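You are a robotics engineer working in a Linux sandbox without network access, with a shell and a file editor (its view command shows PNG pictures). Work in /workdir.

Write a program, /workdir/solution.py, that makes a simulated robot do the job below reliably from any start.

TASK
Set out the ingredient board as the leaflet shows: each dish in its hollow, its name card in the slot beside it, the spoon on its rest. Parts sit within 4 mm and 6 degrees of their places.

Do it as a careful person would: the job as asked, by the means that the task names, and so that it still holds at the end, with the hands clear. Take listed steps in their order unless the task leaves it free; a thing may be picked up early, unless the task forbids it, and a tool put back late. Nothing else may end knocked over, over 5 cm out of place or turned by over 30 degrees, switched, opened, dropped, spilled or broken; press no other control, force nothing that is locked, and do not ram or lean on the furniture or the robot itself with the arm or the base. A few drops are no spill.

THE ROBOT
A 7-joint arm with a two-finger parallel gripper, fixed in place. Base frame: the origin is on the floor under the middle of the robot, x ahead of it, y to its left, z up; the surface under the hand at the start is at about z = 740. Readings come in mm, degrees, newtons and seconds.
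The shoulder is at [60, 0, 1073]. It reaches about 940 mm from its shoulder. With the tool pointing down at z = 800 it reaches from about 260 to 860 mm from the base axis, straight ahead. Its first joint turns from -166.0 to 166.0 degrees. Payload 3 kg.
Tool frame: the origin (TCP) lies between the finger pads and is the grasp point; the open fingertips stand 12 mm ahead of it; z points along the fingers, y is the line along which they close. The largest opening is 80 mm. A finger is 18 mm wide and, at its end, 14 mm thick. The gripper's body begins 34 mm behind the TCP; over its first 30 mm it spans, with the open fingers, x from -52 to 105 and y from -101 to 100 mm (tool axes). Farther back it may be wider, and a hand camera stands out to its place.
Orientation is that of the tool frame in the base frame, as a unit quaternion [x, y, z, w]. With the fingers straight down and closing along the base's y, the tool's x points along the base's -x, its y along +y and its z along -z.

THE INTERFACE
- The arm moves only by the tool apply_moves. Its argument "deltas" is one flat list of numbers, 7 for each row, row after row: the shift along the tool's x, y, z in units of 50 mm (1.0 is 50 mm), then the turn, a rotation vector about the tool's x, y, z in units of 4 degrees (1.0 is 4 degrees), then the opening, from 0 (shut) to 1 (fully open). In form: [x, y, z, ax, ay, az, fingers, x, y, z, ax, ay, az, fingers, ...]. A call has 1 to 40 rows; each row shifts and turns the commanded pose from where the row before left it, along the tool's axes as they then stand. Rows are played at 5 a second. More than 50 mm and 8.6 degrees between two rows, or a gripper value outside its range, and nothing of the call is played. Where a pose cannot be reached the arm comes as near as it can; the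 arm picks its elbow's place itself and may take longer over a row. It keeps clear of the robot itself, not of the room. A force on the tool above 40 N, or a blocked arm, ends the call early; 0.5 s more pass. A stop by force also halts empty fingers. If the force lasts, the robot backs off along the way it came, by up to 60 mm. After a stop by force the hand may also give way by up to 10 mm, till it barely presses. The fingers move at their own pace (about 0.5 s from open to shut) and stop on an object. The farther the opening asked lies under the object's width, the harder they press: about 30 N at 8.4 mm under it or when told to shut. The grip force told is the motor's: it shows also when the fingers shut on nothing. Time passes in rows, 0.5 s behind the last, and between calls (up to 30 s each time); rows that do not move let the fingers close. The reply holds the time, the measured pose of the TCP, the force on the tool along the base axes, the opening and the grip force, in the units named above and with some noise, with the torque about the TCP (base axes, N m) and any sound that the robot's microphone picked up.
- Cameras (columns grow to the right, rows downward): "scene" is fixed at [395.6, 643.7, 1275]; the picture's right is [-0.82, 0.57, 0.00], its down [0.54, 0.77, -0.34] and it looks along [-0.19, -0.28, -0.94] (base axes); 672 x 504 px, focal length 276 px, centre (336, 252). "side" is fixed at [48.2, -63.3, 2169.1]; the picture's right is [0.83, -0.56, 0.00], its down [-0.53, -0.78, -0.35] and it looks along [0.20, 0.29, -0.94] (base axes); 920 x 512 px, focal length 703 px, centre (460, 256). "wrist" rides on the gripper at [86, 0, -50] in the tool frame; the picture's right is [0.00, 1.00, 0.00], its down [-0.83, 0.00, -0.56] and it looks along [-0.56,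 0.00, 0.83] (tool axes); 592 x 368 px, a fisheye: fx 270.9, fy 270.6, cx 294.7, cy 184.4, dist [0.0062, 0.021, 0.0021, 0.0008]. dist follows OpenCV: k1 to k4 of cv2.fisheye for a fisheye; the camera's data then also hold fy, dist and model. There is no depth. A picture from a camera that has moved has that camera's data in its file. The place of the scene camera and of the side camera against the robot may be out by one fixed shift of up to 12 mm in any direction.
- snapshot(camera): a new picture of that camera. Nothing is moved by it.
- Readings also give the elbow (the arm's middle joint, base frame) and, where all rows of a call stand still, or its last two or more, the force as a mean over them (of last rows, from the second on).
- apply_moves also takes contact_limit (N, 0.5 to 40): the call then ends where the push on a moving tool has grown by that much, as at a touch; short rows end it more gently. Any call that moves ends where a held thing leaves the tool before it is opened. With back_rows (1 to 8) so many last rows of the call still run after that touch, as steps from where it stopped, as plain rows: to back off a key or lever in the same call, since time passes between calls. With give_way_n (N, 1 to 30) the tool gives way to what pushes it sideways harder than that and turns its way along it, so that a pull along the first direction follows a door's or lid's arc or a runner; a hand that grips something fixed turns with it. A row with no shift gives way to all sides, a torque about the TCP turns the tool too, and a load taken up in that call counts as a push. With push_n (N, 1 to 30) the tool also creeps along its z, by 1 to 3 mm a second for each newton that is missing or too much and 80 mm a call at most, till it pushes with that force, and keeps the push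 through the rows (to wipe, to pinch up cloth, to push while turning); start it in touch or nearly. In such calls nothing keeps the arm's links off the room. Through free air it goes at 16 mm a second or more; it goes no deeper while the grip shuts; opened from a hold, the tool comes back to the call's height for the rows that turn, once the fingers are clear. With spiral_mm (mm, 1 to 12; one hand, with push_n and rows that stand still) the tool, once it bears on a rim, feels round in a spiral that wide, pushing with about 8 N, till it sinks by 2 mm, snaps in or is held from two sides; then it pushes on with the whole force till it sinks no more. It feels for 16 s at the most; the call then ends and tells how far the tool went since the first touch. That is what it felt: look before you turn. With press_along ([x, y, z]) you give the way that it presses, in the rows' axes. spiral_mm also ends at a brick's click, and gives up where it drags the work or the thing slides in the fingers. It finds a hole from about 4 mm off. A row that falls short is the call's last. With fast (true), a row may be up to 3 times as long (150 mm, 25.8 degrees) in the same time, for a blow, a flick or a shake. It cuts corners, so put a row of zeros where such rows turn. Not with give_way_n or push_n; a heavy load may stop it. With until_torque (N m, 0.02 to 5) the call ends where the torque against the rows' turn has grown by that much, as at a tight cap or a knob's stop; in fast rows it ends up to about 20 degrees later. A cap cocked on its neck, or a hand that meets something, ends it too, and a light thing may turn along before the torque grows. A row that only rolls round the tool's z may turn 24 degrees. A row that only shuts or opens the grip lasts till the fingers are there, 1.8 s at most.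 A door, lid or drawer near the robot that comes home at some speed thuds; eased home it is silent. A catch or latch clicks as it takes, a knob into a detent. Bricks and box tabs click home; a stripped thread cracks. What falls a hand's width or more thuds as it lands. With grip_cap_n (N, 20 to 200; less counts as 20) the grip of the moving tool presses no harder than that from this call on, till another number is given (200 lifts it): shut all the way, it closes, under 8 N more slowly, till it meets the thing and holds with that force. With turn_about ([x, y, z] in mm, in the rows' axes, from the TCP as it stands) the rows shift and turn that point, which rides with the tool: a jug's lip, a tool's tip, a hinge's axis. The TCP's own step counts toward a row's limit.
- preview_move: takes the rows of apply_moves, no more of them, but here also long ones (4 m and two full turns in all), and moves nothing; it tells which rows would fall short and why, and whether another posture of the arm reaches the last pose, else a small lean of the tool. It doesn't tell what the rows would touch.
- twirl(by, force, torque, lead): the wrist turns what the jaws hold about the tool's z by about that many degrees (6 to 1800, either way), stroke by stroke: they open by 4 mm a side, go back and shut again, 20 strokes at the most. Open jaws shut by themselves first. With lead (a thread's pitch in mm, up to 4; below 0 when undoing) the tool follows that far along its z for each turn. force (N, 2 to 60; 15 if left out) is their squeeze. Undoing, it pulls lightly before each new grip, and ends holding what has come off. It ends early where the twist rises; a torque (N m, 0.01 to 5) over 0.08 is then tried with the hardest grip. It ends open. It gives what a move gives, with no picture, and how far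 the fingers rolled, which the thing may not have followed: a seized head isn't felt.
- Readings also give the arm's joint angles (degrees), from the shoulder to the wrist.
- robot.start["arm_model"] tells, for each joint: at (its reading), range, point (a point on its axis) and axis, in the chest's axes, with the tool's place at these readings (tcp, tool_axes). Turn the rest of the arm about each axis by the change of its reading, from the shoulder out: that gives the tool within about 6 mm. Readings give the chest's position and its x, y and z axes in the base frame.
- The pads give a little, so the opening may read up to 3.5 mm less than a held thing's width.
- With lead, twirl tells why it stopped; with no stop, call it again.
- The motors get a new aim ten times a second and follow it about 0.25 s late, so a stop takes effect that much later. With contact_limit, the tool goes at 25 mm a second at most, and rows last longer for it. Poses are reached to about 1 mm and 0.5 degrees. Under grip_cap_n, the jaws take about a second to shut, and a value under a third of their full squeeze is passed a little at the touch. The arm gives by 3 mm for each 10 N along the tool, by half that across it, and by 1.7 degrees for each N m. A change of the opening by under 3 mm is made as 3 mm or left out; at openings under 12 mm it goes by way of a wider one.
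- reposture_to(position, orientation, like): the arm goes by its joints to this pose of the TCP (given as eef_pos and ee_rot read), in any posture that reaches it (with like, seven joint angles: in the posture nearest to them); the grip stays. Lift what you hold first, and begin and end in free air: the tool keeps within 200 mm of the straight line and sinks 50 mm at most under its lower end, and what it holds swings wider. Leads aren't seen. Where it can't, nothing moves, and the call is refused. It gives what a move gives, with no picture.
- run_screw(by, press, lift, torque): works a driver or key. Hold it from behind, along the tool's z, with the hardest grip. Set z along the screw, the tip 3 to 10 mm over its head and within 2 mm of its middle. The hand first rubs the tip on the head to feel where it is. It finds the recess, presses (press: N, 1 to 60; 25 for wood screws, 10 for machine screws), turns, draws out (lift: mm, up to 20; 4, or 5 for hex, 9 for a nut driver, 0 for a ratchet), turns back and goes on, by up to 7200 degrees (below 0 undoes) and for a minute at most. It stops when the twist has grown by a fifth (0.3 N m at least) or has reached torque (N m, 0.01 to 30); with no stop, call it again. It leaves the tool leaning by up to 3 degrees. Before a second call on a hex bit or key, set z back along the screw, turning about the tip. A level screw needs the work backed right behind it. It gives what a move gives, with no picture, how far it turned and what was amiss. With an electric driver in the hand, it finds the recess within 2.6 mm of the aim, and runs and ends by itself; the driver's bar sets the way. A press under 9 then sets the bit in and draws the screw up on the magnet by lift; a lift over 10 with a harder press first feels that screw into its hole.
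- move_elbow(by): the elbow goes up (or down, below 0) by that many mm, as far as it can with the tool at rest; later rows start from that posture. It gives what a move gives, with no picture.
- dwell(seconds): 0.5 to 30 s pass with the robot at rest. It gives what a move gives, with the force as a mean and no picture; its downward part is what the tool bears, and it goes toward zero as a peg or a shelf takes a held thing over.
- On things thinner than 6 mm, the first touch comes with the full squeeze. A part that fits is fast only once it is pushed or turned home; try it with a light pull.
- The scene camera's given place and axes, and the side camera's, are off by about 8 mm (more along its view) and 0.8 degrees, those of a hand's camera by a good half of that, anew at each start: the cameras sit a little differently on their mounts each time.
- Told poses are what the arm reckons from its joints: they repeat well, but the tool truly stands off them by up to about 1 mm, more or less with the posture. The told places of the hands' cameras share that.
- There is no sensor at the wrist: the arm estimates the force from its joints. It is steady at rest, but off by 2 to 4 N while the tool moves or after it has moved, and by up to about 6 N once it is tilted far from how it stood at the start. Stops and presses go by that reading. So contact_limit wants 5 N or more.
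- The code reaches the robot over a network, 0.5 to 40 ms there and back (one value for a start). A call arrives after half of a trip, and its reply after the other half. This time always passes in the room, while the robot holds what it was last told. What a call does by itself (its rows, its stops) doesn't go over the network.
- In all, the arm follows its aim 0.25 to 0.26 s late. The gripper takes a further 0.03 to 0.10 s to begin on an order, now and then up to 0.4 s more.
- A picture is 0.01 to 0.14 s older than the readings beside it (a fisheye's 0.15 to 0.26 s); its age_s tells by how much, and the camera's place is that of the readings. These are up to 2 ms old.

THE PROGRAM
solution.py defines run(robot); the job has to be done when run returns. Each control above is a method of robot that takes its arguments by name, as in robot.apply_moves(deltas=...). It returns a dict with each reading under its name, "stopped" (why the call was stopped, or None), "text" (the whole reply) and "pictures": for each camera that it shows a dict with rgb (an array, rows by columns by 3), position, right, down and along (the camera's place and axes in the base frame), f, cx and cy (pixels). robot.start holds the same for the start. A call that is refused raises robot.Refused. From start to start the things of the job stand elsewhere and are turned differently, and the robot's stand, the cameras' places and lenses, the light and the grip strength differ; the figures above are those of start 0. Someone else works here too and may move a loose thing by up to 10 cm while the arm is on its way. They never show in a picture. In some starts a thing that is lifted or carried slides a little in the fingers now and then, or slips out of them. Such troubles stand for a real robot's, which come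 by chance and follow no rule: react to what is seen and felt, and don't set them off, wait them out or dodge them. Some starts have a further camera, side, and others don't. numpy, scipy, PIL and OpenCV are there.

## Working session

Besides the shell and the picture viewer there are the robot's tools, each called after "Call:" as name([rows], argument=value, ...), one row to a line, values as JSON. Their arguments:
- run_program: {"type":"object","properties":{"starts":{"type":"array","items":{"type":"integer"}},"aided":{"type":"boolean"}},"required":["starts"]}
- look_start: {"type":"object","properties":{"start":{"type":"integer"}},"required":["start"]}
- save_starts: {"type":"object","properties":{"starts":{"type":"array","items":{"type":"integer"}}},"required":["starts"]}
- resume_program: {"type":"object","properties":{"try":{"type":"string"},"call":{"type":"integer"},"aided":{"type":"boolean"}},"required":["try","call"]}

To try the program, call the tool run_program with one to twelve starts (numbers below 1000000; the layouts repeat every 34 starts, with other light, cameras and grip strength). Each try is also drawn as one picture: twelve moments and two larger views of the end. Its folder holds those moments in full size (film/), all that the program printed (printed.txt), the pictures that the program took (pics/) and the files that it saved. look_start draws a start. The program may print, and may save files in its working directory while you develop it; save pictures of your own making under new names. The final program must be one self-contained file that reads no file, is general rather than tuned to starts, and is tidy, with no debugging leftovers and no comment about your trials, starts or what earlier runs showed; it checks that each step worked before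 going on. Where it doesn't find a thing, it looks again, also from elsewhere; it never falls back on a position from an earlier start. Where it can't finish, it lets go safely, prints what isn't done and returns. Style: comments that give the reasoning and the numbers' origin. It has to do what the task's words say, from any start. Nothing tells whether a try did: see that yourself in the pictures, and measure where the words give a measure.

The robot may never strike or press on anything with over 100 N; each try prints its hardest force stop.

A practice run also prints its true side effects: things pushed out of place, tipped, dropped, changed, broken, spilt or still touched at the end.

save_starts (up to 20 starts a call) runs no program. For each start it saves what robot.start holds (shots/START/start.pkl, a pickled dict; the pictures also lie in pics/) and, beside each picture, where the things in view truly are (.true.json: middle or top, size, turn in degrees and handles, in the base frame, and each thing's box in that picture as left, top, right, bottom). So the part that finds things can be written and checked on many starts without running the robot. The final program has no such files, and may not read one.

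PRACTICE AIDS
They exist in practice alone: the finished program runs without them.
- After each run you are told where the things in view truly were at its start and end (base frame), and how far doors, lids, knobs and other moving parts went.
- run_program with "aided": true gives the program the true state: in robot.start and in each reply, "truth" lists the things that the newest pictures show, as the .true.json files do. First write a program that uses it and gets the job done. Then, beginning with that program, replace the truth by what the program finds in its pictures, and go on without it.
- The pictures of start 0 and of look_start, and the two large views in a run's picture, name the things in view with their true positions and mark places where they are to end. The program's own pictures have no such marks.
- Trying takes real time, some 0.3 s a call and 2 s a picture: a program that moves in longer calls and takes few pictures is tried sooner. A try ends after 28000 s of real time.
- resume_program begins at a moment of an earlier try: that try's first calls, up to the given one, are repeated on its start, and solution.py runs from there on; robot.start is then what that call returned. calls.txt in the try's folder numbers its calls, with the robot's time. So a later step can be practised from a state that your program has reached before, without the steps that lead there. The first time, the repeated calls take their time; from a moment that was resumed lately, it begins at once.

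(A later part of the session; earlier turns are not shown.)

```bash
cd /workdir; wc -l src/*.py; cat runs/023_start59/printed.txt | head -80
```

```text
  109 src/p1_head.py
  193 src/p2_geom.py
  137 src/p3_arm.py
  204 src/p4a_board.py
  101 src/p4b_outline.py
  323 src/p5_things.py
  430 src/p6_job.py
 1497 total
  !! 100 set_out/take onion dish | onion portion dish [681.0, 335.0, 765.0] -89.0 -> [660.0, 392.0, 765.0] -95.0 tilt 0
  !! 101 set_out/take onion dish | onion portion dish [660.0, 392.0, 765.0] -95.0 -> [653.0, 411.0, 765.0] -95.0 tilt 0
onion dish: it is not where it was
  >> 104 set_out/search onion dish
  !! 167 set_out/put/carry fenugreek dish | tomato name card [762.0, -277.0, 765.0] -90.0 -> [762.0, -271.0, 765.0] -89.0 tilt 0
  !! 167 set_out/put/carry fenugreek dish | onion name card [808.0, -277.0, 765.0] -90.0 -> [808.0, -272.0, 765.0] -89.0 tilt 0
  ~~ slide 167 set_out/put/carry fenugreek dish [-13.0, -33.0, 65.0] tilt 46 w 0.0
  !! 167 set_out/put/carry fenugreek dish | fenugreek name card [716.0, -277.0, 765.0] -90.0 -> [716.0, -272.0, 765.0] -89.0 tilt 0
  stop 167 set_out/put/carry fenugreek dish stopped in row 6: the held thing left the tool; the commanded pose is now the measured one
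fenugreek dish: a move was stopped: stopped in row 6: the held thing left the tool; the commanded pose is now the measured one
  >> 171 set_out/search fenugreek dish
  survey missed fenugreek dish
  survey missed fenugreek dish
fenugreek dish: it is nowhere to be seen
  >> 198 set_out/search fenugreek dish
  survey missed fenugreek dish
  survey missed fenugreek dish
fenugreek dish: it is nowhere to be seen
  >> 225 set_out/search fenugreek dish
  survey missed fenugreek dish
  survey missed fenugreek dish
fenugreek dish: it is nowhere to be seen
  >> 252 set_out/search fenugreek dish
  survey missed fenugreek dish
  survey missed fenugreek dish
fenugreek dish: it is nowhere to be seen
tomato card: a finger met something on the way down
tomato card: a finger met something on the way down
tomato card: a finger met something on the way down
tomato card: a finger met something on the way down
tomato card: a finger met something on the way down
  !! 359 set_out/take chilli card | fenugreek portion dish [749.0, -328.0, 790.0] -105.0 -> [749.0, -330.0, 790.0] -103.0 tilt 44
fenugreek card: it is not where it was
  >> 462 set_out/search fenugreek card
fenugreek card: it is not where it was
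  >> 479 set_out/search fenugreek card
  survey off fenugreek card [ 77.3 -49.7   0. ] 0 0
  !! 492 set_out/take fenugreek card | fenugreek portion dish [749.0, -330.0, 790.0] -104.0 -> [762.0, -333.0, 790.0] -102.0 tilt 44
  !! 493 set_out/take fenugreek card | tomato name card [760.0, -271.0, 765.0] -89.0 -> [757.0, -270.0, 765.0] -89.0 tilt 11
  !! 493 set_out/take fenugreek card | fenugreek portion dish [762.0, -333.0, 790.0] -102.0 -> [768.0, -337.0, 790.0] -94.0 tilt 41
fenugreek card: it is not where it was
  !! 496 set_out/let_go fenugreek card | fenugreek portion dish [768.0, -337.0, 790.0] -94.0 -> [756.0, -337.0, 788.0] -100.0 tilt 34
  >> 496 set_out/search fenugreek card
  survey missed fenugreek card
  survey missed fenugreek card
fenugreek card: it is nowhere to be seen
  >> 524 set_out/search fenugreek card
  survey off fenugreek card [ 86.9 -59.7   9.9] 11 0
fenugreek card: it is out of reach
  >> 592 set_out/search fenugreek dish
  survey missed fenugreek dish
fenugreek dish: it is nowhere to be seen
  >> 610 set_out/search fenugreek dish
  survey missed fenugreek dish
  survey missed fenugreek dish
fenugreek dish: it is nowhere to be seen
  >> 637 set_out/search fenugreek dish
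  survey missed fenugreek dish
  survey missed fenugreek dish
fenugreek dish: it is nowhere to be seen
  >> 664 set_out/search fenugreek dish
  survey missed fenugreek dish
  survey missed fenugreek dish
fenugreek dish: it is nowhere to be seen
  >> 691 set_out/search fenugreek dish
  survey missed fenugreek dish
  survey missed fenugreek dish
fenugreek dish: it is nowhere to be seen
tomato card: it is not where it was
  >> 726 set_out/search tomato card
  !! 744 set_out/take tomato card | fenugreek portion dish [756.0, -337.0, 788.0] -100.0 -> [759.0, -340.0, 777.0] -100.0 tilt 9
  !! 745 set_out/take tomato card | fenugreek name card [713.0, -269.0, 765.0] -89.0 -> [718.0, -269.0, 765.0] -89.0 tilt 2
  !! 746 set_out/take tomato card | fenugreek portion dish [761.0, -341.0, 777.0] -100.0 -> [772.0, -427.0, 790.0] -97.0 tilt 21
  !! 746 set_out/take tomato card | fenugreek name card [718.0, -269.0, 765.0] -89.0 -> [722.0, -276.0, 855.0] -85.0 tilt 27
  !! 747 set_out/put/carry tomato card | fenugreek portion dish [772.0, -427.0, 790.0] -97.0 -> [771.0, -417.0, 774.0] -97.0 tilt 4
  !! 747 set_out/put/carry tomato card | fenugreek name card [722.0, -276.0, 855.0] -85.0 -> [726.0, -254.0, 780.0] -86.0 tilt 4
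  >> 749 set_out/put/insert/grip_afresh tomato card
  !! 752 set_out/put/insert/grip_afresh tomato card | tomato name card [811.0, 139.0, 785.0] 88.0 -> [810.0, 142.0, 779.0] 88.0 tilt 3
  repost 772 [-44.3, 27.2, 53.1, 103.1, -20.7, 71.4, 18.2] [1.2, 17.8, 0.8, 103.7, 0.8, 68.5, 3.6]
fenugreek card: it is out of reach
```

```bash
cd /workdir; cat src/p1_head.py src/p2_geom.py src/p3_arm.py
```

```text
"""Set out the ingredient board as its leaflet shows: the dishes, then the name cards, then the spoon.

The fixed cameras only say roughly where the board is. The hand camera is then calibrated on the
board's seven slots and does all the measuring. Every thing is looked at again just before it is
gripped, in the hand before it is set down, and in its place afterwards.

Units are mm, degrees and newtons; positions are in the robot's base frame unless said otherwise.
"""
from contextlib import suppress
from dataclasses import dataclass
from functools import cached_property
from itertools import product

import cv2
import numpy as np
from scipy import ndimage
from scipy.optimize import least_squares
from scipy.spatial.transform import Rotation

# ---------------------------------------------------------------------------------------------
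# The things, as measured in calibrated hand-camera pictures and by touch
# ---------------------------------------------------------------------------------------------

TABLE_Z = 740.0                  # given with the task
TRAY_Z = TABLE_Z + 4.0           # the trays' floor, on which the dishes and the cards stand
BOARD_Z = TABLE_Z + 17.7         # the board's top
BOARD_HALF = (220.0, 165.0)
HOLLOW_DEPTH = 10.0
SLOT_DEPTH = 10.0
SLOT_LENGTH = 48.3
SLOT_PLAY = 0.7                  # of a card in its slot, to either side
SLOT_ENDS = ((-SLOT_LENGTH / 2, 0.0, 0.0), (SLOT_LENGTH / 2, 0.0, 0.0))

# The leaflet's plan, in the board's axes: x to the right, y to the back, the spoon rest in front.
HOLLOWS = {"tomato": (-125, 88), "potato": (0, 60), "chilli": (125, 88), "ginger": (-164.5, -3),
           "onion": (164.5, -3), "fenugreek": (-68.7, -65.6), "carrot": (68.7, -65.6)}
SLOTS = {"tomato": (-125, 145.5), "potato": (0, 145.5), "chilli": (125, 145.5),
         "ginger": (-175, -65.5), "onion": (175, -65.5), "fenugreek": (-54.8, -145.5),
         "carrot": (50, -145.5)}
REST = (152.0, -145.8)           # the spoon's middle; its bowl points along the board's x
REST_RISE = 7.3                  # the floor of the rest's forks over the board's top
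NAMES = tuple(HOLLOWS)


@dataclass(frozen=True)
class DishSize:
    radius: float                # over the rim
    height: float
    line_radius: float           # of the dark line that the glass rim shows as
    line_height: float


LARGE = DishSize(60.0, 54.0, 58.3, 53.0)
SMALL = DishSize(38.0, 42.0, 36.5, 41.0)
SIZES = {name: LARGE if name in ("potato", "fenugreek", "carrot") else SMALL for name in NAMES}
# The lean at which the fingers carry a dish level: the slope of its wall and its sag in the pads.
LEANS = {"tomato": 8.5, "potato": 10.0, "chilli": 12.0, "ginger": 12.4, "onion": 8.5,
         "fenugreek": 10.0, "carrot": 10.0}

CARD = (46.0, 2.6, 42.0)         # length, thickness, height; the name is on both faces

SPOON_HALF = 62.5
SPOON_HANDLE = 7.0               # its width
SPOON_BOWL = (45.0, 17.5, 11.5)  # the bowl's middle along the spoon, and its half axes
SPOON_RISE = 7.0                 # the handle's underside over the tray, in its cradle there
SPOON_THICK = 5.0

# Colours as hues (see hues) less the board's own, which takes out the light's and camera's cast.
FOOD_HUES = {"tomato": (0.51, -0.08), "potato": (-0.23, 0.01), "chilli": (-0.33, 0.24),
             "ginger": (-0.26, 0.09), "onion": (-0.27, -0.23), "fenugreek": (-0.78, 0.24),
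             "carrot": (0.14, 0.02)}
# A card's top edge, lit from above, its face, lit by the wood round it, and the spread about them.
CARD_HUES = {"tomato": ((0.55, -0.15), (0.95, 0.15), 0.27), "potato": ((-0.1, 0.7), (0.07, 1.6), 0.24),
             "ginger": ((-0.58, -0.68), (-0.3, -0.42), 0.27),
             "onion": ((0.1, -0.7), (0.45, -0.85), 0.36), "fenugreek": ((-0.8, 0.24), (-0.56, 0.5), 0.28),
             "carrot": ((0.3, 0.36), (0.5, 1.1), 0.22)}
CARD_BLUR = 0.2                  # how far its colour spreads beyond a card's faces in a close view
SPOON_HUES = ((-0.18, 0.02), (-0.15, 0.08), 0.065)
FAINT = 0.18                     # the least support for an outline in a distant view (see Sighting)
PROFILE_STEP = 0.25              # between the samples of a profile across an outline

# The leaflet is an A3 sheet that leans back. Its three dark pictures, as (left, right, bottom,
# top) from the sheet's lower left corner, show where it stands.
LEAFLET = (420.0, 297.0)
LEAFLET_LEAN = 29.0
LEAFLET_PANELS = ((15, 135.5, 151, 226), (148.5, 270.5, 30, 109), (282.7, 404.3, 18, 110))

# ---------------------------------------------------------------------------------------------
# The robot, from its description and its arm model
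# ---------------------------------------------------------------------------------------------

SHOULDER = np.array([60.0, 0.0, 1073.0])
ARM_STRETCH = 719.4              # shoulder to wrist with the elbow straight: 326.6 + 392.8
ARM_FOLDED = 215.0               # the same with the elbow shut, with 25 mm to spare
WRIST_BACK, WRIST_ASIDE = 207.0, 88.0   # from the TCP to the wrist's middle
WRIST_MIDDLE, WRIST_RANGE = 45.0, 164.0  # the last joint's range, as the tool's heading less its bearing
FULL_OPENING = 80.0
FINGER_TIP = 12.0
PAD_TIP = (9.0, 8.9, 9.25)       # the black pad's outer corner, in a finger whose face is at y = 0
TOUCH = 6.0                      # the force reading wanders by 2 to 4 N while the tool moves
RIMS_Z = BOARD_Z - HOLLOW_DEPTH + LARGE.height   # nothing but the leaflet stands higher
TRAVEL_Z = RIMS_Z + 83.0         # the empty hand travels here, with a good view of what is under it
LONGEST_SLIDE = 15.0             # a thing that slid farther in the fingers would have left them
UP = np.array([0.0, 0.0, 1.0])


class Trouble(Exception):
    """A step did not work; the message says what was seen or felt."""


# ---------------------------------------------------------------------------------------------
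# Geometry and cameras
# ---------------------------------------------------------------------------------------------

def wrap(angle):
    return (angle + 180.0) % 360.0 - 180.0


def level(angle):
    """The horizontal unit vector at this angle from the base's x."""
    return np.array([np.cos(np.radians(angle)), np.sin(np.radians(angle)), 0.0])


def angle_of(vector):
    return float(np.degrees(np.arctan2(vector[1], vector[0])))


def turn(rotvec):
    return Rotation.from_rotvec(np.asarray(rotvec, float), degrees=True).as_matrix()


def rotvec_of(matrix):
    return Rotation.from_matrix(matrix).as_rotvec(degrees=True)


def at_height(point, z):
    return np.array([point[0], point[1], z], float)


@dataclass
class Pose:
    """A frame: its origin p, and its axes as the columns of R."""
    p: np.ndarray
    R: np.ndarray

    def __matmul__(self, other):
        return Pose(self.p + self.R @ other.p, self.R @ other.R)

    def inverse(self):
        return Pose(-self.R.T @ self.p, self.R.T)

    def point(self, local):
        return self.p + np.asarray(local, float) @ self.R.T

    def local(self, point):
        return (np.asarray(point, float) - self.p) @ self.R

    def shifted(self, by):
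        return Pose(self.p + by, self.R)

    def nudged(self, step):
        """Moved by three shifts and three turns along its own axes."""
        return self @ Pose(np.asarray(step[:3], float), turn(step[3:6]))

    @property
    def yaw(self):
        return angle_of(self.R[:, 0])

    @property
    def tilt(self):
        return float(np.degrees(np.arccos(min(1.0, abs(self.R[2, 2])))))


def upright(point, yaw=0.0):
    return Pose(np.asarray(point, float), turn(UP * yaw))


def pointing_down(heading, pitch=0.0):
    """Fingers down, with the hand camera behind them looking toward heading. A pitch raises the
    camera's side of the hand; at 34 degrees the camera looks straight down."""
    return turn(UP * heading) @ turn([0, pitch, 0]) @ np.diag([-1.0, 1.0, -1.0])


def leaning(R, toward, angle):
    """R leant so that downward fingers point by this angle toward a horizontal direction."""
    return turn(np.cross(toward, UP) * angle) @ R


def bearing(point):
    """The direction of a point as seen from the shoulder."""
    return angle_of(point - SHOULDER)


def box_corners(low, high):
    return np.array([[x, y, z] for x in (low[0], high[0]) for y in (low[1], high[1])
                     for z in (low[2], high[2])], float)


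def finger_corners(side, opening):
    """A finger in the tool's axes: 14 mm thick over its pad, flaring to 27 mm at the body."""
    return np.array([[x, side * (opening / 2 + y), z] for x in (-9.5, 9.5)
                     for y, z in ((0, 12), (14, 12), (15, -6), (27, -24), (27, -34), (0, -34))])


class View:
    """One picture with its camera. A hand camera's view also has the tool's pose and opening."""

    def __init__(self, picture, tool=None, opening=FULL_OPENING, board_hue=(0.0, 0.0)):
        self.rgb = np.asarray(picture["rgb"], np.float32)
        u, _, vt = np.linalg.svd(np.array([picture[k] for k in ("right", "down", "along")], float).T)
        self.told = Pose(np.array(picture["position"], float), u @ vt)
        self.focal = np.array([picture["f"], picture.get("fy", picture["f"])])
        self.centre = np.array([picture["cx"], picture["cy"]])
        self.fisheye = np.array(picture["dist"]) if picture.get("model") == "fisheye" else None
        self.tool, self.opening, self.board_hue = tool, opening, np.float32(board_hue)
        self.mount(np.zeros(6))

    def mount(self, error):
        """Allow for the camera sitting off its told place (shifts and turns in its own axes)."""
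        self.pose = self.told.nudged(error)
        self._open = None
        return self

    @cached_property
    def shade(self):
        """The logarithm of the brightness."""
        return np.log(self.rgb.max(-1) + 6.0)

    @cached_property
    def hue(self):
        return hues(cv2.GaussianBlur(self.rgb, (0, 0), 0.7)) - self.board_hue

    def project(self, points, pose=None):
        q = (pose or self.pose).local(points)
        if self.fisheye is None:
            return self.centre + self.focal * q[..., :2] / np.maximum(q[..., 2:], 1e-3)
        r = np.hypot(q[..., 0], q[..., 1]) + 1e-9
        theta = np.arctan2(r, q[..., 2])
        bent = theta * np.polyval([*self.fisheye[::-1], 1.0], theta ** 2)
        return self.centre + self.focal * q[..., :2] * (bent / r)[..., None]

    def _open_pixels(self):
        """The pixels that show the room: inside the lens's circle and not hidden by the hand."""
        if self._open is None:
            rows, cols = self.rgb.shape[:2]
            mask = np.zeros((rows, cols), np.uint8)
            mask[3:-3, 3:-3] = 1
            if self.tool is not None:
                v, u = np.mgrid[:rows, :cols]
                mask[np.hypot(u - self.centre[0], v - self.centre[1]) > 1.07 * self.focal[0]] = 0
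                hand = np.zeros_like(mask)
                edge = np.linspace(-101, 101, 15)
                body = [[x, y, -34.0] for x, ys in ((22, edge), (-52, edge[::-1])) for y in ys]
                cv2.fillPoly(hand, [self.project(self.tool.point(body)).round().astype(np.int32)], 1)
                for side in (-1, 1):
                    pixels = self.project(self.tool.point(finger_corners(side, self.opening)))
                    cv2.fillConvexPoly(hand, cv2.convexHull(pixels.round().astype(np.int32)), 1)
                mask[cv2.dilate(hand, np.ones((9, 9), np.uint8)) > 0] = 0
            self._open = mask
        return self._open

    def read(self, pixels, image=None):
        """The picture's values at these pixels, and which of them show the room."""
        shape = pixels.shape[:-1]
        flat = pixels.reshape(-1, 2).astype(np.float32)
        count = len(flat)
        grid = np.zeros((-(-count // 1000) * 1000, 2), np.float32)  # remap wants a 2-D map
        grid[:count] = np.clip(flat, -10, 10000)
        grid = grid.reshape(-1, 1000, 2)
        image = self.rgb if image is None else image
        values = cv2.remap(image, grid, None, cv2.INTER_LINEAR).reshape(-1, *image.shape[2:])[:count]
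        seen = cv2.remap(self._open_pixels(), grid, None, cv2.INTER_NEAREST).ravel()[:count] > 0
        return values.reshape(shape + image.shape[2:]), seen.reshape(shape)

    def sample(self, points, image=None):
        return self.read(self.project(points), image)

    def plan(self, frame, half_x, half_y, step, image=None):
        """The picture laid onto a frame's xy plane; rows run along y and columns along x."""
        return self.sample(frame.point(plan_grid(half_x, half_y, step)), image)


def plan_grid(half_x, half_y, step):
    x, y = np.meshgrid(*(np.arange(-round(h / step), round(h / step) + 1) * step
                         for h in (half_x, half_y)))
    return np.stack([x, y, np.zeros_like(x)], -1)


def plan_point(shape, index, step):
    """The place, in the plan's own frame, of a plan's (row, column)."""
    return np.array([index[1] - shape[1] // 2, index[0] - shape[0] // 2, 0.0]) * step


def peak(score):
    return np.unravel_index(int(np.argmax(score)), score.shape)


def hues(rgb):
    """log(red/green) and log(green/blue): shade leaves them alone, a colour cast only shifts them."""
    logs = np.log(np.asarray(rgb, np.float32) + 4.0)
    return np.stack([logs[..., 0] - logs[..., 1], logs[..., 1] - logs[..., 2]], -1)



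# ---------------------------------------------------------------------------------------------
# The arm
# ---------------------------------------------------------------------------------------------

def attitude(tool):
    """A tool pose's heading, counted within the last joint's range, and its lean in that heading."""
    axis = np.cross(-UP, tool.R[:, 2])
    lean = axis / (np.linalg.norm(axis) + 1e-12) * tool.tilt
    middle = bearing(tool.p) + WRIST_MIDDLE
    heading = middle + wrap(angle_of(-(turn(-lean) @ tool.R)[:, 0]) - middle)
    return heading, turn(-UP * heading) @ lean


def spare_reach(tool):
    """How far the arm is from being stretched straight at this pose."""
    z = tool.R[:, 2]
    span = tool.p - WRIST_BACK * z - SHOULDER
    return ARM_STRETCH - np.hypot(span @ z, np.linalg.norm(np.cross(span, z)) - WRIST_ASIDE)


def spare_roll(tool):
    """How far the last joint is from the end of its range at this pose."""
    return WRIST_RANGE - abs(wrap(attitude(tool)[0] - bearing(tool.p) - WRIST_MIDDLE))


def within_reach(tool, spare=15.0):
    """The pose, drawn toward the robot as far as it takes to leave the elbow a little bent."""
    for _ in range(20):
        tool = tool.shifted(-max(spare - spare_reach(tool), 0.0) * level(bearing(tool.p)))
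    return tool


def eased(count):
    """The share of a move done after each row, at least count rows, starting and ending gently."""
    rows = np.arange(1, count + 1 + (2 if count > 1 else 0))
    speed = np.minimum(np.minimum(rows, rows[::-1]) / 3.0, 1.0)
    return np.cumsum(speed) / speed.sum()


class Arm:
    """Moves to poses in the base frame, keeps the latest readings and takes hand-camera views."""

    def __init__(self, robot):
        self.robot = robot
        self.mount, self.board_hue = np.zeros(6), np.zeros(2)
        self._read(robot.start)
        self.aim, self.opening = self.tool, self.width

    def _read(self, reply):
        self.tool = Pose(np.array(reply["eef_pos"], float), Rotation.from_quat(reply["ee_rot"]).as_matrix())
        self.width, self.joints, self.stopped = reply["gripper_width"], reply["joint angles"], reply["stopped"]

    def _play(self, poses, **options):
        """Pass through poses a row apart. Returns False if the robot ended the move early."""
        for first in range(0, len(poses), 40):
            deltas = []
            for pose in poses[first:first + 40]:
                row = self.aim.inverse() @ pose
                deltas += [*row.p / 50, *rotvec_of(row.R) / 4, min(self.opening / FULL_OPENING, 1.0)]
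                self.aim = pose
            self._read(self.robot.apply_moves(deltas=[float(d) for d in deltas], **options))
            if self.stopped:
                self.aim = self.tool
                return False
        # Rows count from the robot's own aim, which drifts from ours by up to 1 mm, while a pose is
        # met to 0.5 mm: a third of each small miss is put down to drift.
        miss = self.aim.inverse() @ self.tool
        share = 0.35 if np.linalg.norm(miss.p) < 3 else 1.0
        self.aim = self.aim.nudged(share * np.concatenate([miss.p, rotvec_of(miss.R)]))
        return True

    def _way(self, goal, step, swing):
        """Poses along the straight line to a goal, bent inward where that would be out of reach.
        Heading and lean are blended apart, so the wrist turns the way its range allows and a held
        dish stays level."""
        (heading, lean), (end_heading, end_lean) = attitude(self.aim), attitude(goal)
        turning = np.hypot(end_heading - heading, np.linalg.norm(end_lean - lean))
        count = int(np.ceil(max(np.linalg.norm(goal.p - self.aim.p) / step, turning / swing, 1)))
        spare = min(spare_reach(self.aim), spare_reach(goal), 15.0) - 0.1
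        while True:
            poses = [within_reach(Pose(self.aim.p + s * (goal.p - self.aim.p),
                                       turn(UP * (heading + s * (end_heading - heading)))
                                       @ turn(lean + s * (end_lean - lean)) @ pointing_down(0)), spare)
                     for s in eased(count)]
            rows = [before.inverse() @ after for before, after in zip([self.aim] + poses, poses)]
            if all(np.linalg.norm(row.p) < 48 and np.linalg.norm(rotvec_of(row.R)) < 8.4 for row in rows):
                return poses         # the robot's limits for a row are 50 mm and 8.6 degrees
            count += 1

    def go(self, goal, step=45.0, within=5.0):
        """Move through free air, by at most step mm a row, and make sure of arriving."""
        if not self._play(self._way(goal, step, 8.0) + [goal]):
            raise Trouble(f"a move was stopped: {self.stopped}")
        miss = goal.inverse() @ self.tool
        if np.linalg.norm(miss.p) > within or np.linalg.norm(rotvec_of(miss.R)) > 0.6 * within:
            raise Trouble("the arm could not reach a pose")

    def feel(self, goal, step=4.0):
        """Move slowly until the goal is reached or something is touched. True on a touch."""
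        return not self._play(self._way(goal, step, 2.0), contact_limit=TOUCH)

    def rise(self, z, step=25.0):
        """Go straight up to this height, if the tool is lower."""
        if self.aim.p[2] < z - 2:
            self.go(within_reach(Pose(at_height(self.aim.p, z), self.aim.R), 1.0), step)

    @property
    def twisted(self):
        """The arm places its elbow itself, and over many moves that can creep round till a joint is
        at its stop. In the plain posture the third joint stays within 45 degrees."""
        return abs(self.joints[2]) > 55

    def untwist(self):
        """Back to the plain posture, with the elbow over the line from the shoulder to the hand."""
        tool, joints = self.tool, self.joints
        plain = [bearing(tool.p), 20, 0, joints[3], 0, joints[5], bearing(tool.p) - attitude(tool)[0]]
        with suppress(self.robot.Refused):
            self._read(self.robot.reposture_to(position=tool.p.tolist(), like=[float(a) for a in plain],
                                               orientation=Rotation.from_matrix(tool.R).as_quat().tolist()))
        self.aim = self.tool

    def set_opening(self, opening):
        self.opening = opening
        self._play([self.aim] * 3)

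    @property
    def holding(self):
        """Shut on nothing the fingers read 0, and on the thinnest thing here about 2."""
        return self.opening == 0 and self.width > 1.0

    def look(self):
        """A hand-camera view. The camera's picture is up to 0.26 s old, so the arm rests first."""
        self._read(self.robot.dwell(seconds=0.5))
        picture = self.robot.snapshot(camera="wrist")["pictures"]["wrist"]
        return View(picture, self.tool, self.width, self.board_hue).mount(self.mount)
```

```bash
cd /workdir; cat src/p4a_board.py src/p4b_outline.py
```

```text
# ---------------------------------------------------------------------------------------------
# Seeing the board and the leaflet
# ---------------------------------------------------------------------------------------------

def rough_board(views):
    """The board to within some 15 mm and 5 degrees, but for a half turn: the red-brown oblong."""
    step = 10.0
    frame = upright([450.0, 0.0, BOARD_Z])
    evidence = 0.0
    for view in views:
        rgb, seen = view.plan(frame, 700, 1100, step, cv2.GaussianBlur(view.rgb, (0, 0), 1.0))
        hue = hues(rgb)
        # About 0.28 on the board and near 0 on the yellower trays, the table and the arm. Dark
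        # cupboards are as red as the board, so what is very dark is left out.
        redness = hue[..., 0] - 0.5 * hue[..., 1]
        lit = rgb.max(-1) > 50
        evidence = evidence + seen * np.where(lit, np.clip((redness - 0.13) / 0.08, -0.4, 1), -0.2)
    evidence = np.asarray(evidence / len(views), np.float32)
    grid = plan_grid(320, 320, step)
    best = (-np.inf, None)
    for yaw in range(0, 180, 3):
        outside = (np.abs(grid @ turn(UP * yaw))[..., :2] - BOARD_HALF).max(-1)
        kernel = np.clip(-outside / step, -1, 1) * (outside < 40)
        score = cv2.filter2D(evidence, -1, (kernel / (kernel > 0).sum()).astype(np.float32),
                             borderType=cv2.BORDER_CONSTANT)
        if score.max() > best[0]:
            best = (score.max(), upright(frame.point(plan_point(score.shape, peak(score), step)), yaw))
    return best[1]


def darkness(red, size):
    """How much darker than its surroundings a mark narrower than size pixels is, from 0 to 1."""
    around = ndimage.uniform_filter(ndimage.grey_closing(ndimage.gaussian_filter(red, 1), size), 5)
    return 1.0 - red / np.maximum(around, 1.0)


def match_slots(view, rough):
    """The board's pose near a rough one by its pattern of slots, which also tells its front."""
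    step = 2.0
    rgb, seen = view.plan(rough, 340, 290, step)
    dark = darkness(rgb[..., 0], (7, 1)) * ndimage.binary_erosion(seen, iterations=4)
    bars = ndimage.uniform_filter(dark, (2, 22))
    # A bar counts only if it ends: long dark edges do not. The spread allows for the scale being
    # a few percent out before the camera is calibrated.
    bars -= 0.5 * (np.roll(bars, 26, 1) + np.roll(bars, -26, 1))
    bars = ndimage.gaussian_filter(ndimage.maximum_filter(np.clip(bars, 0, 0.3), 5), 1.5)
    shifts = plan_grid(100, 100, step)
    best = (-np.inf, None)
    for yaw in np.concatenate([np.arange(-10, 10.1), np.arange(170, 190.1)]):
        score = 0.0
        for x, y in SLOTS.values():
            place = (shifts + turn(UP * yaw) @ [x, y, 0.0]) / step
            score = score + ndimage.map_coordinates(
                bars, [place[..., 1] + bars.shape[0] // 2, place[..., 0] + bars.shape[1] // 2], order=1)
        if score.max() > best[0]:
            best = (score.max(), rough @ upright(shifts[peak(score)], yaw))
    return best[1]


def slot_frame(board, name):
    return board @ upright([*SLOTS[name], 0.0])


def slot_ends(view, slot, search):
    """The pixels of the two ends of an empty slot within search mm of a frame, or None."""
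    step = 0.25
    rgb, seen = view.plan(slot, SLOT_LENGTH / 2 + search + 4, search + 7, step)
    dark = darkness(rgb[..., 0], (41, 1))
    bar = ndimage.uniform_filter(dark, (14, 192), mode="constant")
    mid, reach = np.array(dark.shape) // 2, int(search / step)
    window = bar[mid[0] - reach:mid[0] + reach + 1, mid[1] - reach:mid[1] + reach + 1]
    row, col = mid - reach + peak(window)
    if window.max() < 0.25 or not seen[row - 20:row + 21, col - 108:col + 109].all():
        return None
    across = []                  # the dark line's middle in the slot's left and right half
    for start in (col - 84, col):
        profile = dark[row - 20:row + 21, start:start + 84].mean(1)
        weight = np.clip(profile - profile.min() - 0.35 * np.ptp(profile), 0, None)
        across.append(row - 20 + np.average(np.arange(41), weights=weight + 1e-9))
    along = dark[row - 6:row + 7].mean(0)
    half = np.median(along[col - 80:col + 80]) / 2
    ends = []
    for way in (-1, 1):
        k = col + 70 * way
        while 0 < k < len(along) - 1 and along[k] > half:
            k += way
        ends.append(k - way * (half - along[k]) / max(along[k - way] - along[k], 1e-3))
    if abs((ends[1] - ends[0]) * step - SLOT_LENGTH) > 3.5:
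        return None
    slope = (across[1] - across[0]) / 84
    return view.project(slot.point([plan_point(dark.shape, (np.mean(across) + slope * (k - col), k), step)
                                    for k in ends]))


def slot_as_seen(view, slot):
    """A slot's frame, shifted by the millimetre or so that this view shows it off, or None."""
    found = slot_ends(view, slot, 3.0)
    if found is None:
        return None
    fit = least_squares(lambda x: (view.project(slot.nudged([x[0], x[1], 0, 0, 0, x[2]]).point(SLOT_ENDS))
                                   - found).ravel(), np.zeros(3)).x
    return slot.nudged([fit[0], fit[1], 0, 0, 0, 0]) if np.abs(fit).max() < 2.8 else None


def pad_tips(opening):
    return (np.array(PAD_TIP) + [0, opening / 2, 0]) * [[1, -1, 1], [1, 1, 1]]


def pad_tips_as_seen(views):
    """Where the pads' tips show, in the tool's axes. In several views they stay put while the room
    behind them moves; in a single one only their y is sure, where black meets the white finger."""
    view, steps = views[0], np.arange(-4, 4.01, 0.1)
    shade = np.median([np.sqrt(view.rgb.mean(-1)) for view in views], 0).astype(np.float32)
    found = pad_tips(view.opening)
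    for k, tip in enumerate(pad_tips(view.opening)):
        outward = np.array([0.0, np.sign(tip[1]), 0.0])
        for across, along in ((outward, UP), (UP, outward)):
            points = tip + steps[:, None, None] * across - np.linspace(3, 6, 7)[:, None] * along
            profile = view.sample(view.tool.point(points), shade)[0].mean(1)
            found[k] += across * steps[np.argmax(ndimage.gaussian_filter1d(profile, 4, order=1))]
    return found


def centred(tool, view):
    """A tool pose that allows for the jaws meeting up to 1 mm beside the TCP, as this view shows."""
    beside = np.clip(pad_tips_as_seen([view])[:, 1].mean(), -1.3, 1.3)
    return tool.shifted(-beside * tool.R[:, 1])


def fit_board(views, board, mount=None, names=NAMES, searches=(12, 5, 3)):
    """Fit the board, and the hand camera's mount error unless it is given, to the slots seen.

    The arm's own errors of about 1 mm would pass for errors of the mount, so the last round also
    ties the camera to the fingers. Returns the board, the mount error and how many sightings of
    slots agree with the two.
    """
    calibrate = mount is None
    mount = np.zeros(6) if calibrate else mount
    agreeing = 0
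    for search in searches:
        sightings = [(view, name, slot_ends(view.mount(mount), slot_frame(board, name), search))
                     for view in views for name in names]
        sightings = [s for s in sightings if s[2] is not None]
        if len(sightings) < 2:
            return board, mount, 0
        first, weight = views[0], 10.0 * (calibrate and search == searches[-1])
        pads = first.project(first.tool.point(pad_tips_as_seen(views)))

        def unpack(x):
            return board.nudged([x[0], x[1], 0, 0, 0, x[2]]), mount + x[3:] * calibrate

        def misses(x):
            pose, error = unpack(x)
            pixels = [view.project(slot_frame(pose, name).point(SLOT_ENDS), view.told.nudged(error)) - found
                      for view, name, found in sightings]
            # Weak pulls, scaled to 0.2 px of picture noise, keep what the views leave open near the
            # told values: 6 mm and 0.5 degrees in the mount.
            fingers = first.project(first.tool.point(pad_tips(first.opening)), first.told.nudged(error)) - pads
            return np.concatenate([np.ravel(pixels), weight * fingers.ravel(),
                                   error * np.repeat([0.03, 0.4], 3), 1e-3 * x])

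        fit = least_squares(misses, np.zeros(9), loss="soft_l1", f_scale=0.5)
        board, mount = unpack(fit.x)
        agreeing = int((np.abs(fit.fun[:4 * len(sightings)]).reshape(-1, 4).max(1) < 1.5).sum())
    for view in views:
        view.mount(mount)
    return board, mount, agreeing


def leaflet_frame(foot, yaw):
    """The sheet's frame: x along its foot from the left, y up the sheet, z toward the reader."""
    return upright(at_height(foot, TRAY_Z), yaw) @ Pose(np.zeros(3), turn([90 - LEAFLET_LEAN, 0, 0]))


def find_leaflet(view, table):
    """The leaflet's frame behind the board, by its dark pictures on white paper, or None."""
    inside, outside = [], []
    for left, right, bottom, top in LEAFLET_PANELS:
        for t in np.linspace(0.1, 0.9, 5):
            x, y = left + t * (right - left), bottom + t * (top - bottom)
            for edge, out in (((x, bottom), (0, -1)), ((x, top), (0, 1)),
                              ((left, y), (-1, 0)), ((right, y), (1, 0))):
                inside.append([*(np.array(edge) - 4.0 * np.array(out)), 0.0])
                outside.append([*(np.array(edge) + 4.0 * np.array(out)), 0.0])
    pairs = np.array([inside, outside])
    shade = np.log(cv2.GaussianBlur(view.rgb[..., 2], (0, 0), 1.0) + 8.0)

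    def contrast(feet, yaw):
        points = leaflet_frame(np.zeros(3), table.yaw + yaw).point(pairs)
        values, seen = view.sample(points + (table.point(feet) * [1, 1, 0])[:, None, None], shade)
        return (np.clip(values[:, 1] - values[:, 0], -0.3, 0.8) * seen.all(1)).mean(-1)

    best, around = (-np.inf, None, None), (np.array([-210.0, 260.0, 0.0]), 0.0)
    for half_x, half_y, step, yaws in ((160, 130, 7.0, np.arange(-24, 25, 2.0)),
                                       (8, 8, 1.0, np.arange(-2, 2.1, 0.5))):
        feet = plan_grid(half_x, half_y, step).reshape(-1, 3) + around[0]
        for yaw in yaws + around[1]:
            score = contrast(feet, yaw)
            if score.max() > best[0]:
                best = (score.max(), feet[score.argmax()], yaw)
        around = best[1:]
    return leaflet_frame(table.point(best[1]), table.yaw + best[2]) if best[0] > 0.35 else None



# ---------------------------------------------------------------------------------------------
# Seeing the loose things: a rough place from a plan view, then a fit of the outline
# ---------------------------------------------------------------------------------------------

def likeness(hue, first, second, tolerance):
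    """1 for a hue on the line between two hues, falling off over the tolerance beside it."""
    first, way = np.array(first, np.float32), np.subtract(second, first, dtype=np.float32)
    along = np.clip((hue - first) @ way / max(way @ way, 1e-9), 0, 1)
    apart = np.linalg.norm(hue - first - along[..., None] * way, axis=-1)
    return (1.0 / (1.0 + (apart / tolerance) ** 4)).astype(np.float32)


def merged_plan(views, images, frame, half, step):
    """The mean of the views' images, laid onto a frame's xy plane; 0 where no view sees it."""
    plans = [view.plan(frame, *half, step, image) for view, image in zip(views, images)]
    count = sum(seen.astype(np.float32) for _, seen in plans)
    return sum(values * seen for values, seen in plans) / np.maximum(count, 1)


def matched(plan, inside, outside):
    """The plan's mean under one mask less its mean under another, at each place."""
    kernel = inside / inside.sum() - outside / max(outside.sum(), 1)
    return cv2.filter2D(plan, -1, kernel.astype(np.float32), borderType=cv2.BORDER_CONSTANT)


def best_places(scores, yaws, frame, step, count):
    """The highest peaks of score plans, one plan for each yaw, as poses at least 25 mm apart."""
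    scores = np.asarray(scores)
    score, which = scores.max(0), scores.argmax(0)
    peaks = np.argwhere((score == ndimage.maximum_filter(score, int(50 / step))) & (score > 0))
    peaks = sorted(map(tuple, peaks), key=lambda index: -score[index])[:count]
    return [frame @ upright(plan_point(score.shape, index, step), yaws[which[index]]) for index in peaks]


def dark_line(profiles):
    """How clearly a dark line 3 mm wide lies at each place along brightness profiles."""
    smooth = ndimage.gaussian_filter1d(profiles, 0.6 / PROFILE_STEP, axis=1)
    side = int(3.0 / PROFILE_STEP)
    depth = np.minimum(np.roll(smooth, side, 1), np.roll(smooth, -side, 1)) - smooth
    return np.tanh(np.maximum(depth - 0.03, 0) / 0.45)


def colour_edge(profiles):
    """How clearly a colour ends, going outward, at each place along profiles of its likeness."""
    return np.maximum(-ndimage.gaussian_filter1d(profiles, 0.8 / PROFILE_STEP, axis=1, order=1), -0.03) * 8.0


@dataclass
class Sighting:
    pose: Pose
    support: float               # the mean clearness of the outline where it is in view, 0 to 1
    share: float                 # of the outline that is in view


def in_full_view(thing, view, pose):
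    return view.sample(pose.point(thing.outline(pose.local(view.pose.p))[0]))[1].mean() > 0.7


def fit_outline(thing, views, pose, spread, pivot=None, hidden=0.0):
    """Move a pose till the thing's outline lies best on what the views show.

    spread is how far the pose may be out: three shifts and three turns in the axes of pivot, which
    is the thing's own frame if left out. The outline's lowest part, up to hidden, is not used.
    Profiles are read across the outline once a round, and many small moves are scored on them.
    """
    pivot, spread = pivot or pose, np.asarray(spread, float)
    start, move, random = pivot.inverse() @ pose, np.zeros(6), np.random.default_rng(0)
    images = [thing.image(view) for view in views]
    places = np.arange(-18, 18.01, PROFILE_STEP)
    for scales in ((1.0, 1.0, 0.5, 0.25), (0.25, 0.12, 0.06), (0.06, 0.03, 0.015)):
        frame = pivot.nudged(move)
        pose, clearness, levers, total = frame @ start, [], [], 0
        for view, image in zip(views, images):
            points, along, outward = thing.outline(pose.local(view.pose.p))
            used = points[:, 2] >= hidden
            points, along, outward = pose.point(points[used]), along[used] @ pose.R.T, outward[used] @ pose.R.T
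            across = np.cross(along, points - view.pose.p)
            across *= (np.where((across * outward).sum(1) < 0, -1, 1) / np.linalg.norm(across, axis=1))[:, None]
            profiles, seen = view.sample(points[:, None] + places[:, None] * across[:, None], image)
            seen = ndimage.minimum_filter1d(seen, int(5 / PROFILE_STEP), axis=1)
            kept = seen[:, len(places) // 2]
            clearness.append((thing.edge(profiles) * seen)[kept])
            levers.append(np.hstack([across @ frame.R, np.radians(np.cross(points - frame.p, across) @ frame.R)])[kept])
            total += len(points)
        clearness, levers = np.concatenate(clearness), np.concatenate(levers)
        if len(levers) < 6:
            return Sighting(pose, 0.0, 0.0)
        change, rows = np.zeros(6), np.arange(len(levers))
        for scale in scales:
            trials = change + np.vstack([np.zeros(6), random.normal(size=(700, 6)) * spread * scale])
            index = np.clip(trials @ levers.T, -15, 15) / PROFILE_STEP + len(places) // 2
            low, part = index.astype(int), index % 1
            support = (clearness[rows, low] * (1 - part) + clearness[rows, low + 1] * part).mean(1)
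            best = np.argmax(support - 0.006 * (((move + trials) / np.maximum(spread, 1e-9)) ** 2).sum(1))
            change = trials[best]
        move = move + change
    pose = pivot.nudged(move) @ start
    # Made square again, since rounding errors would treble with each fit that starts from the last.
    return Sighting(Pose(pose.p, turn(rotvec_of(pose.R))), float(support[best]), len(levers) / total)
```

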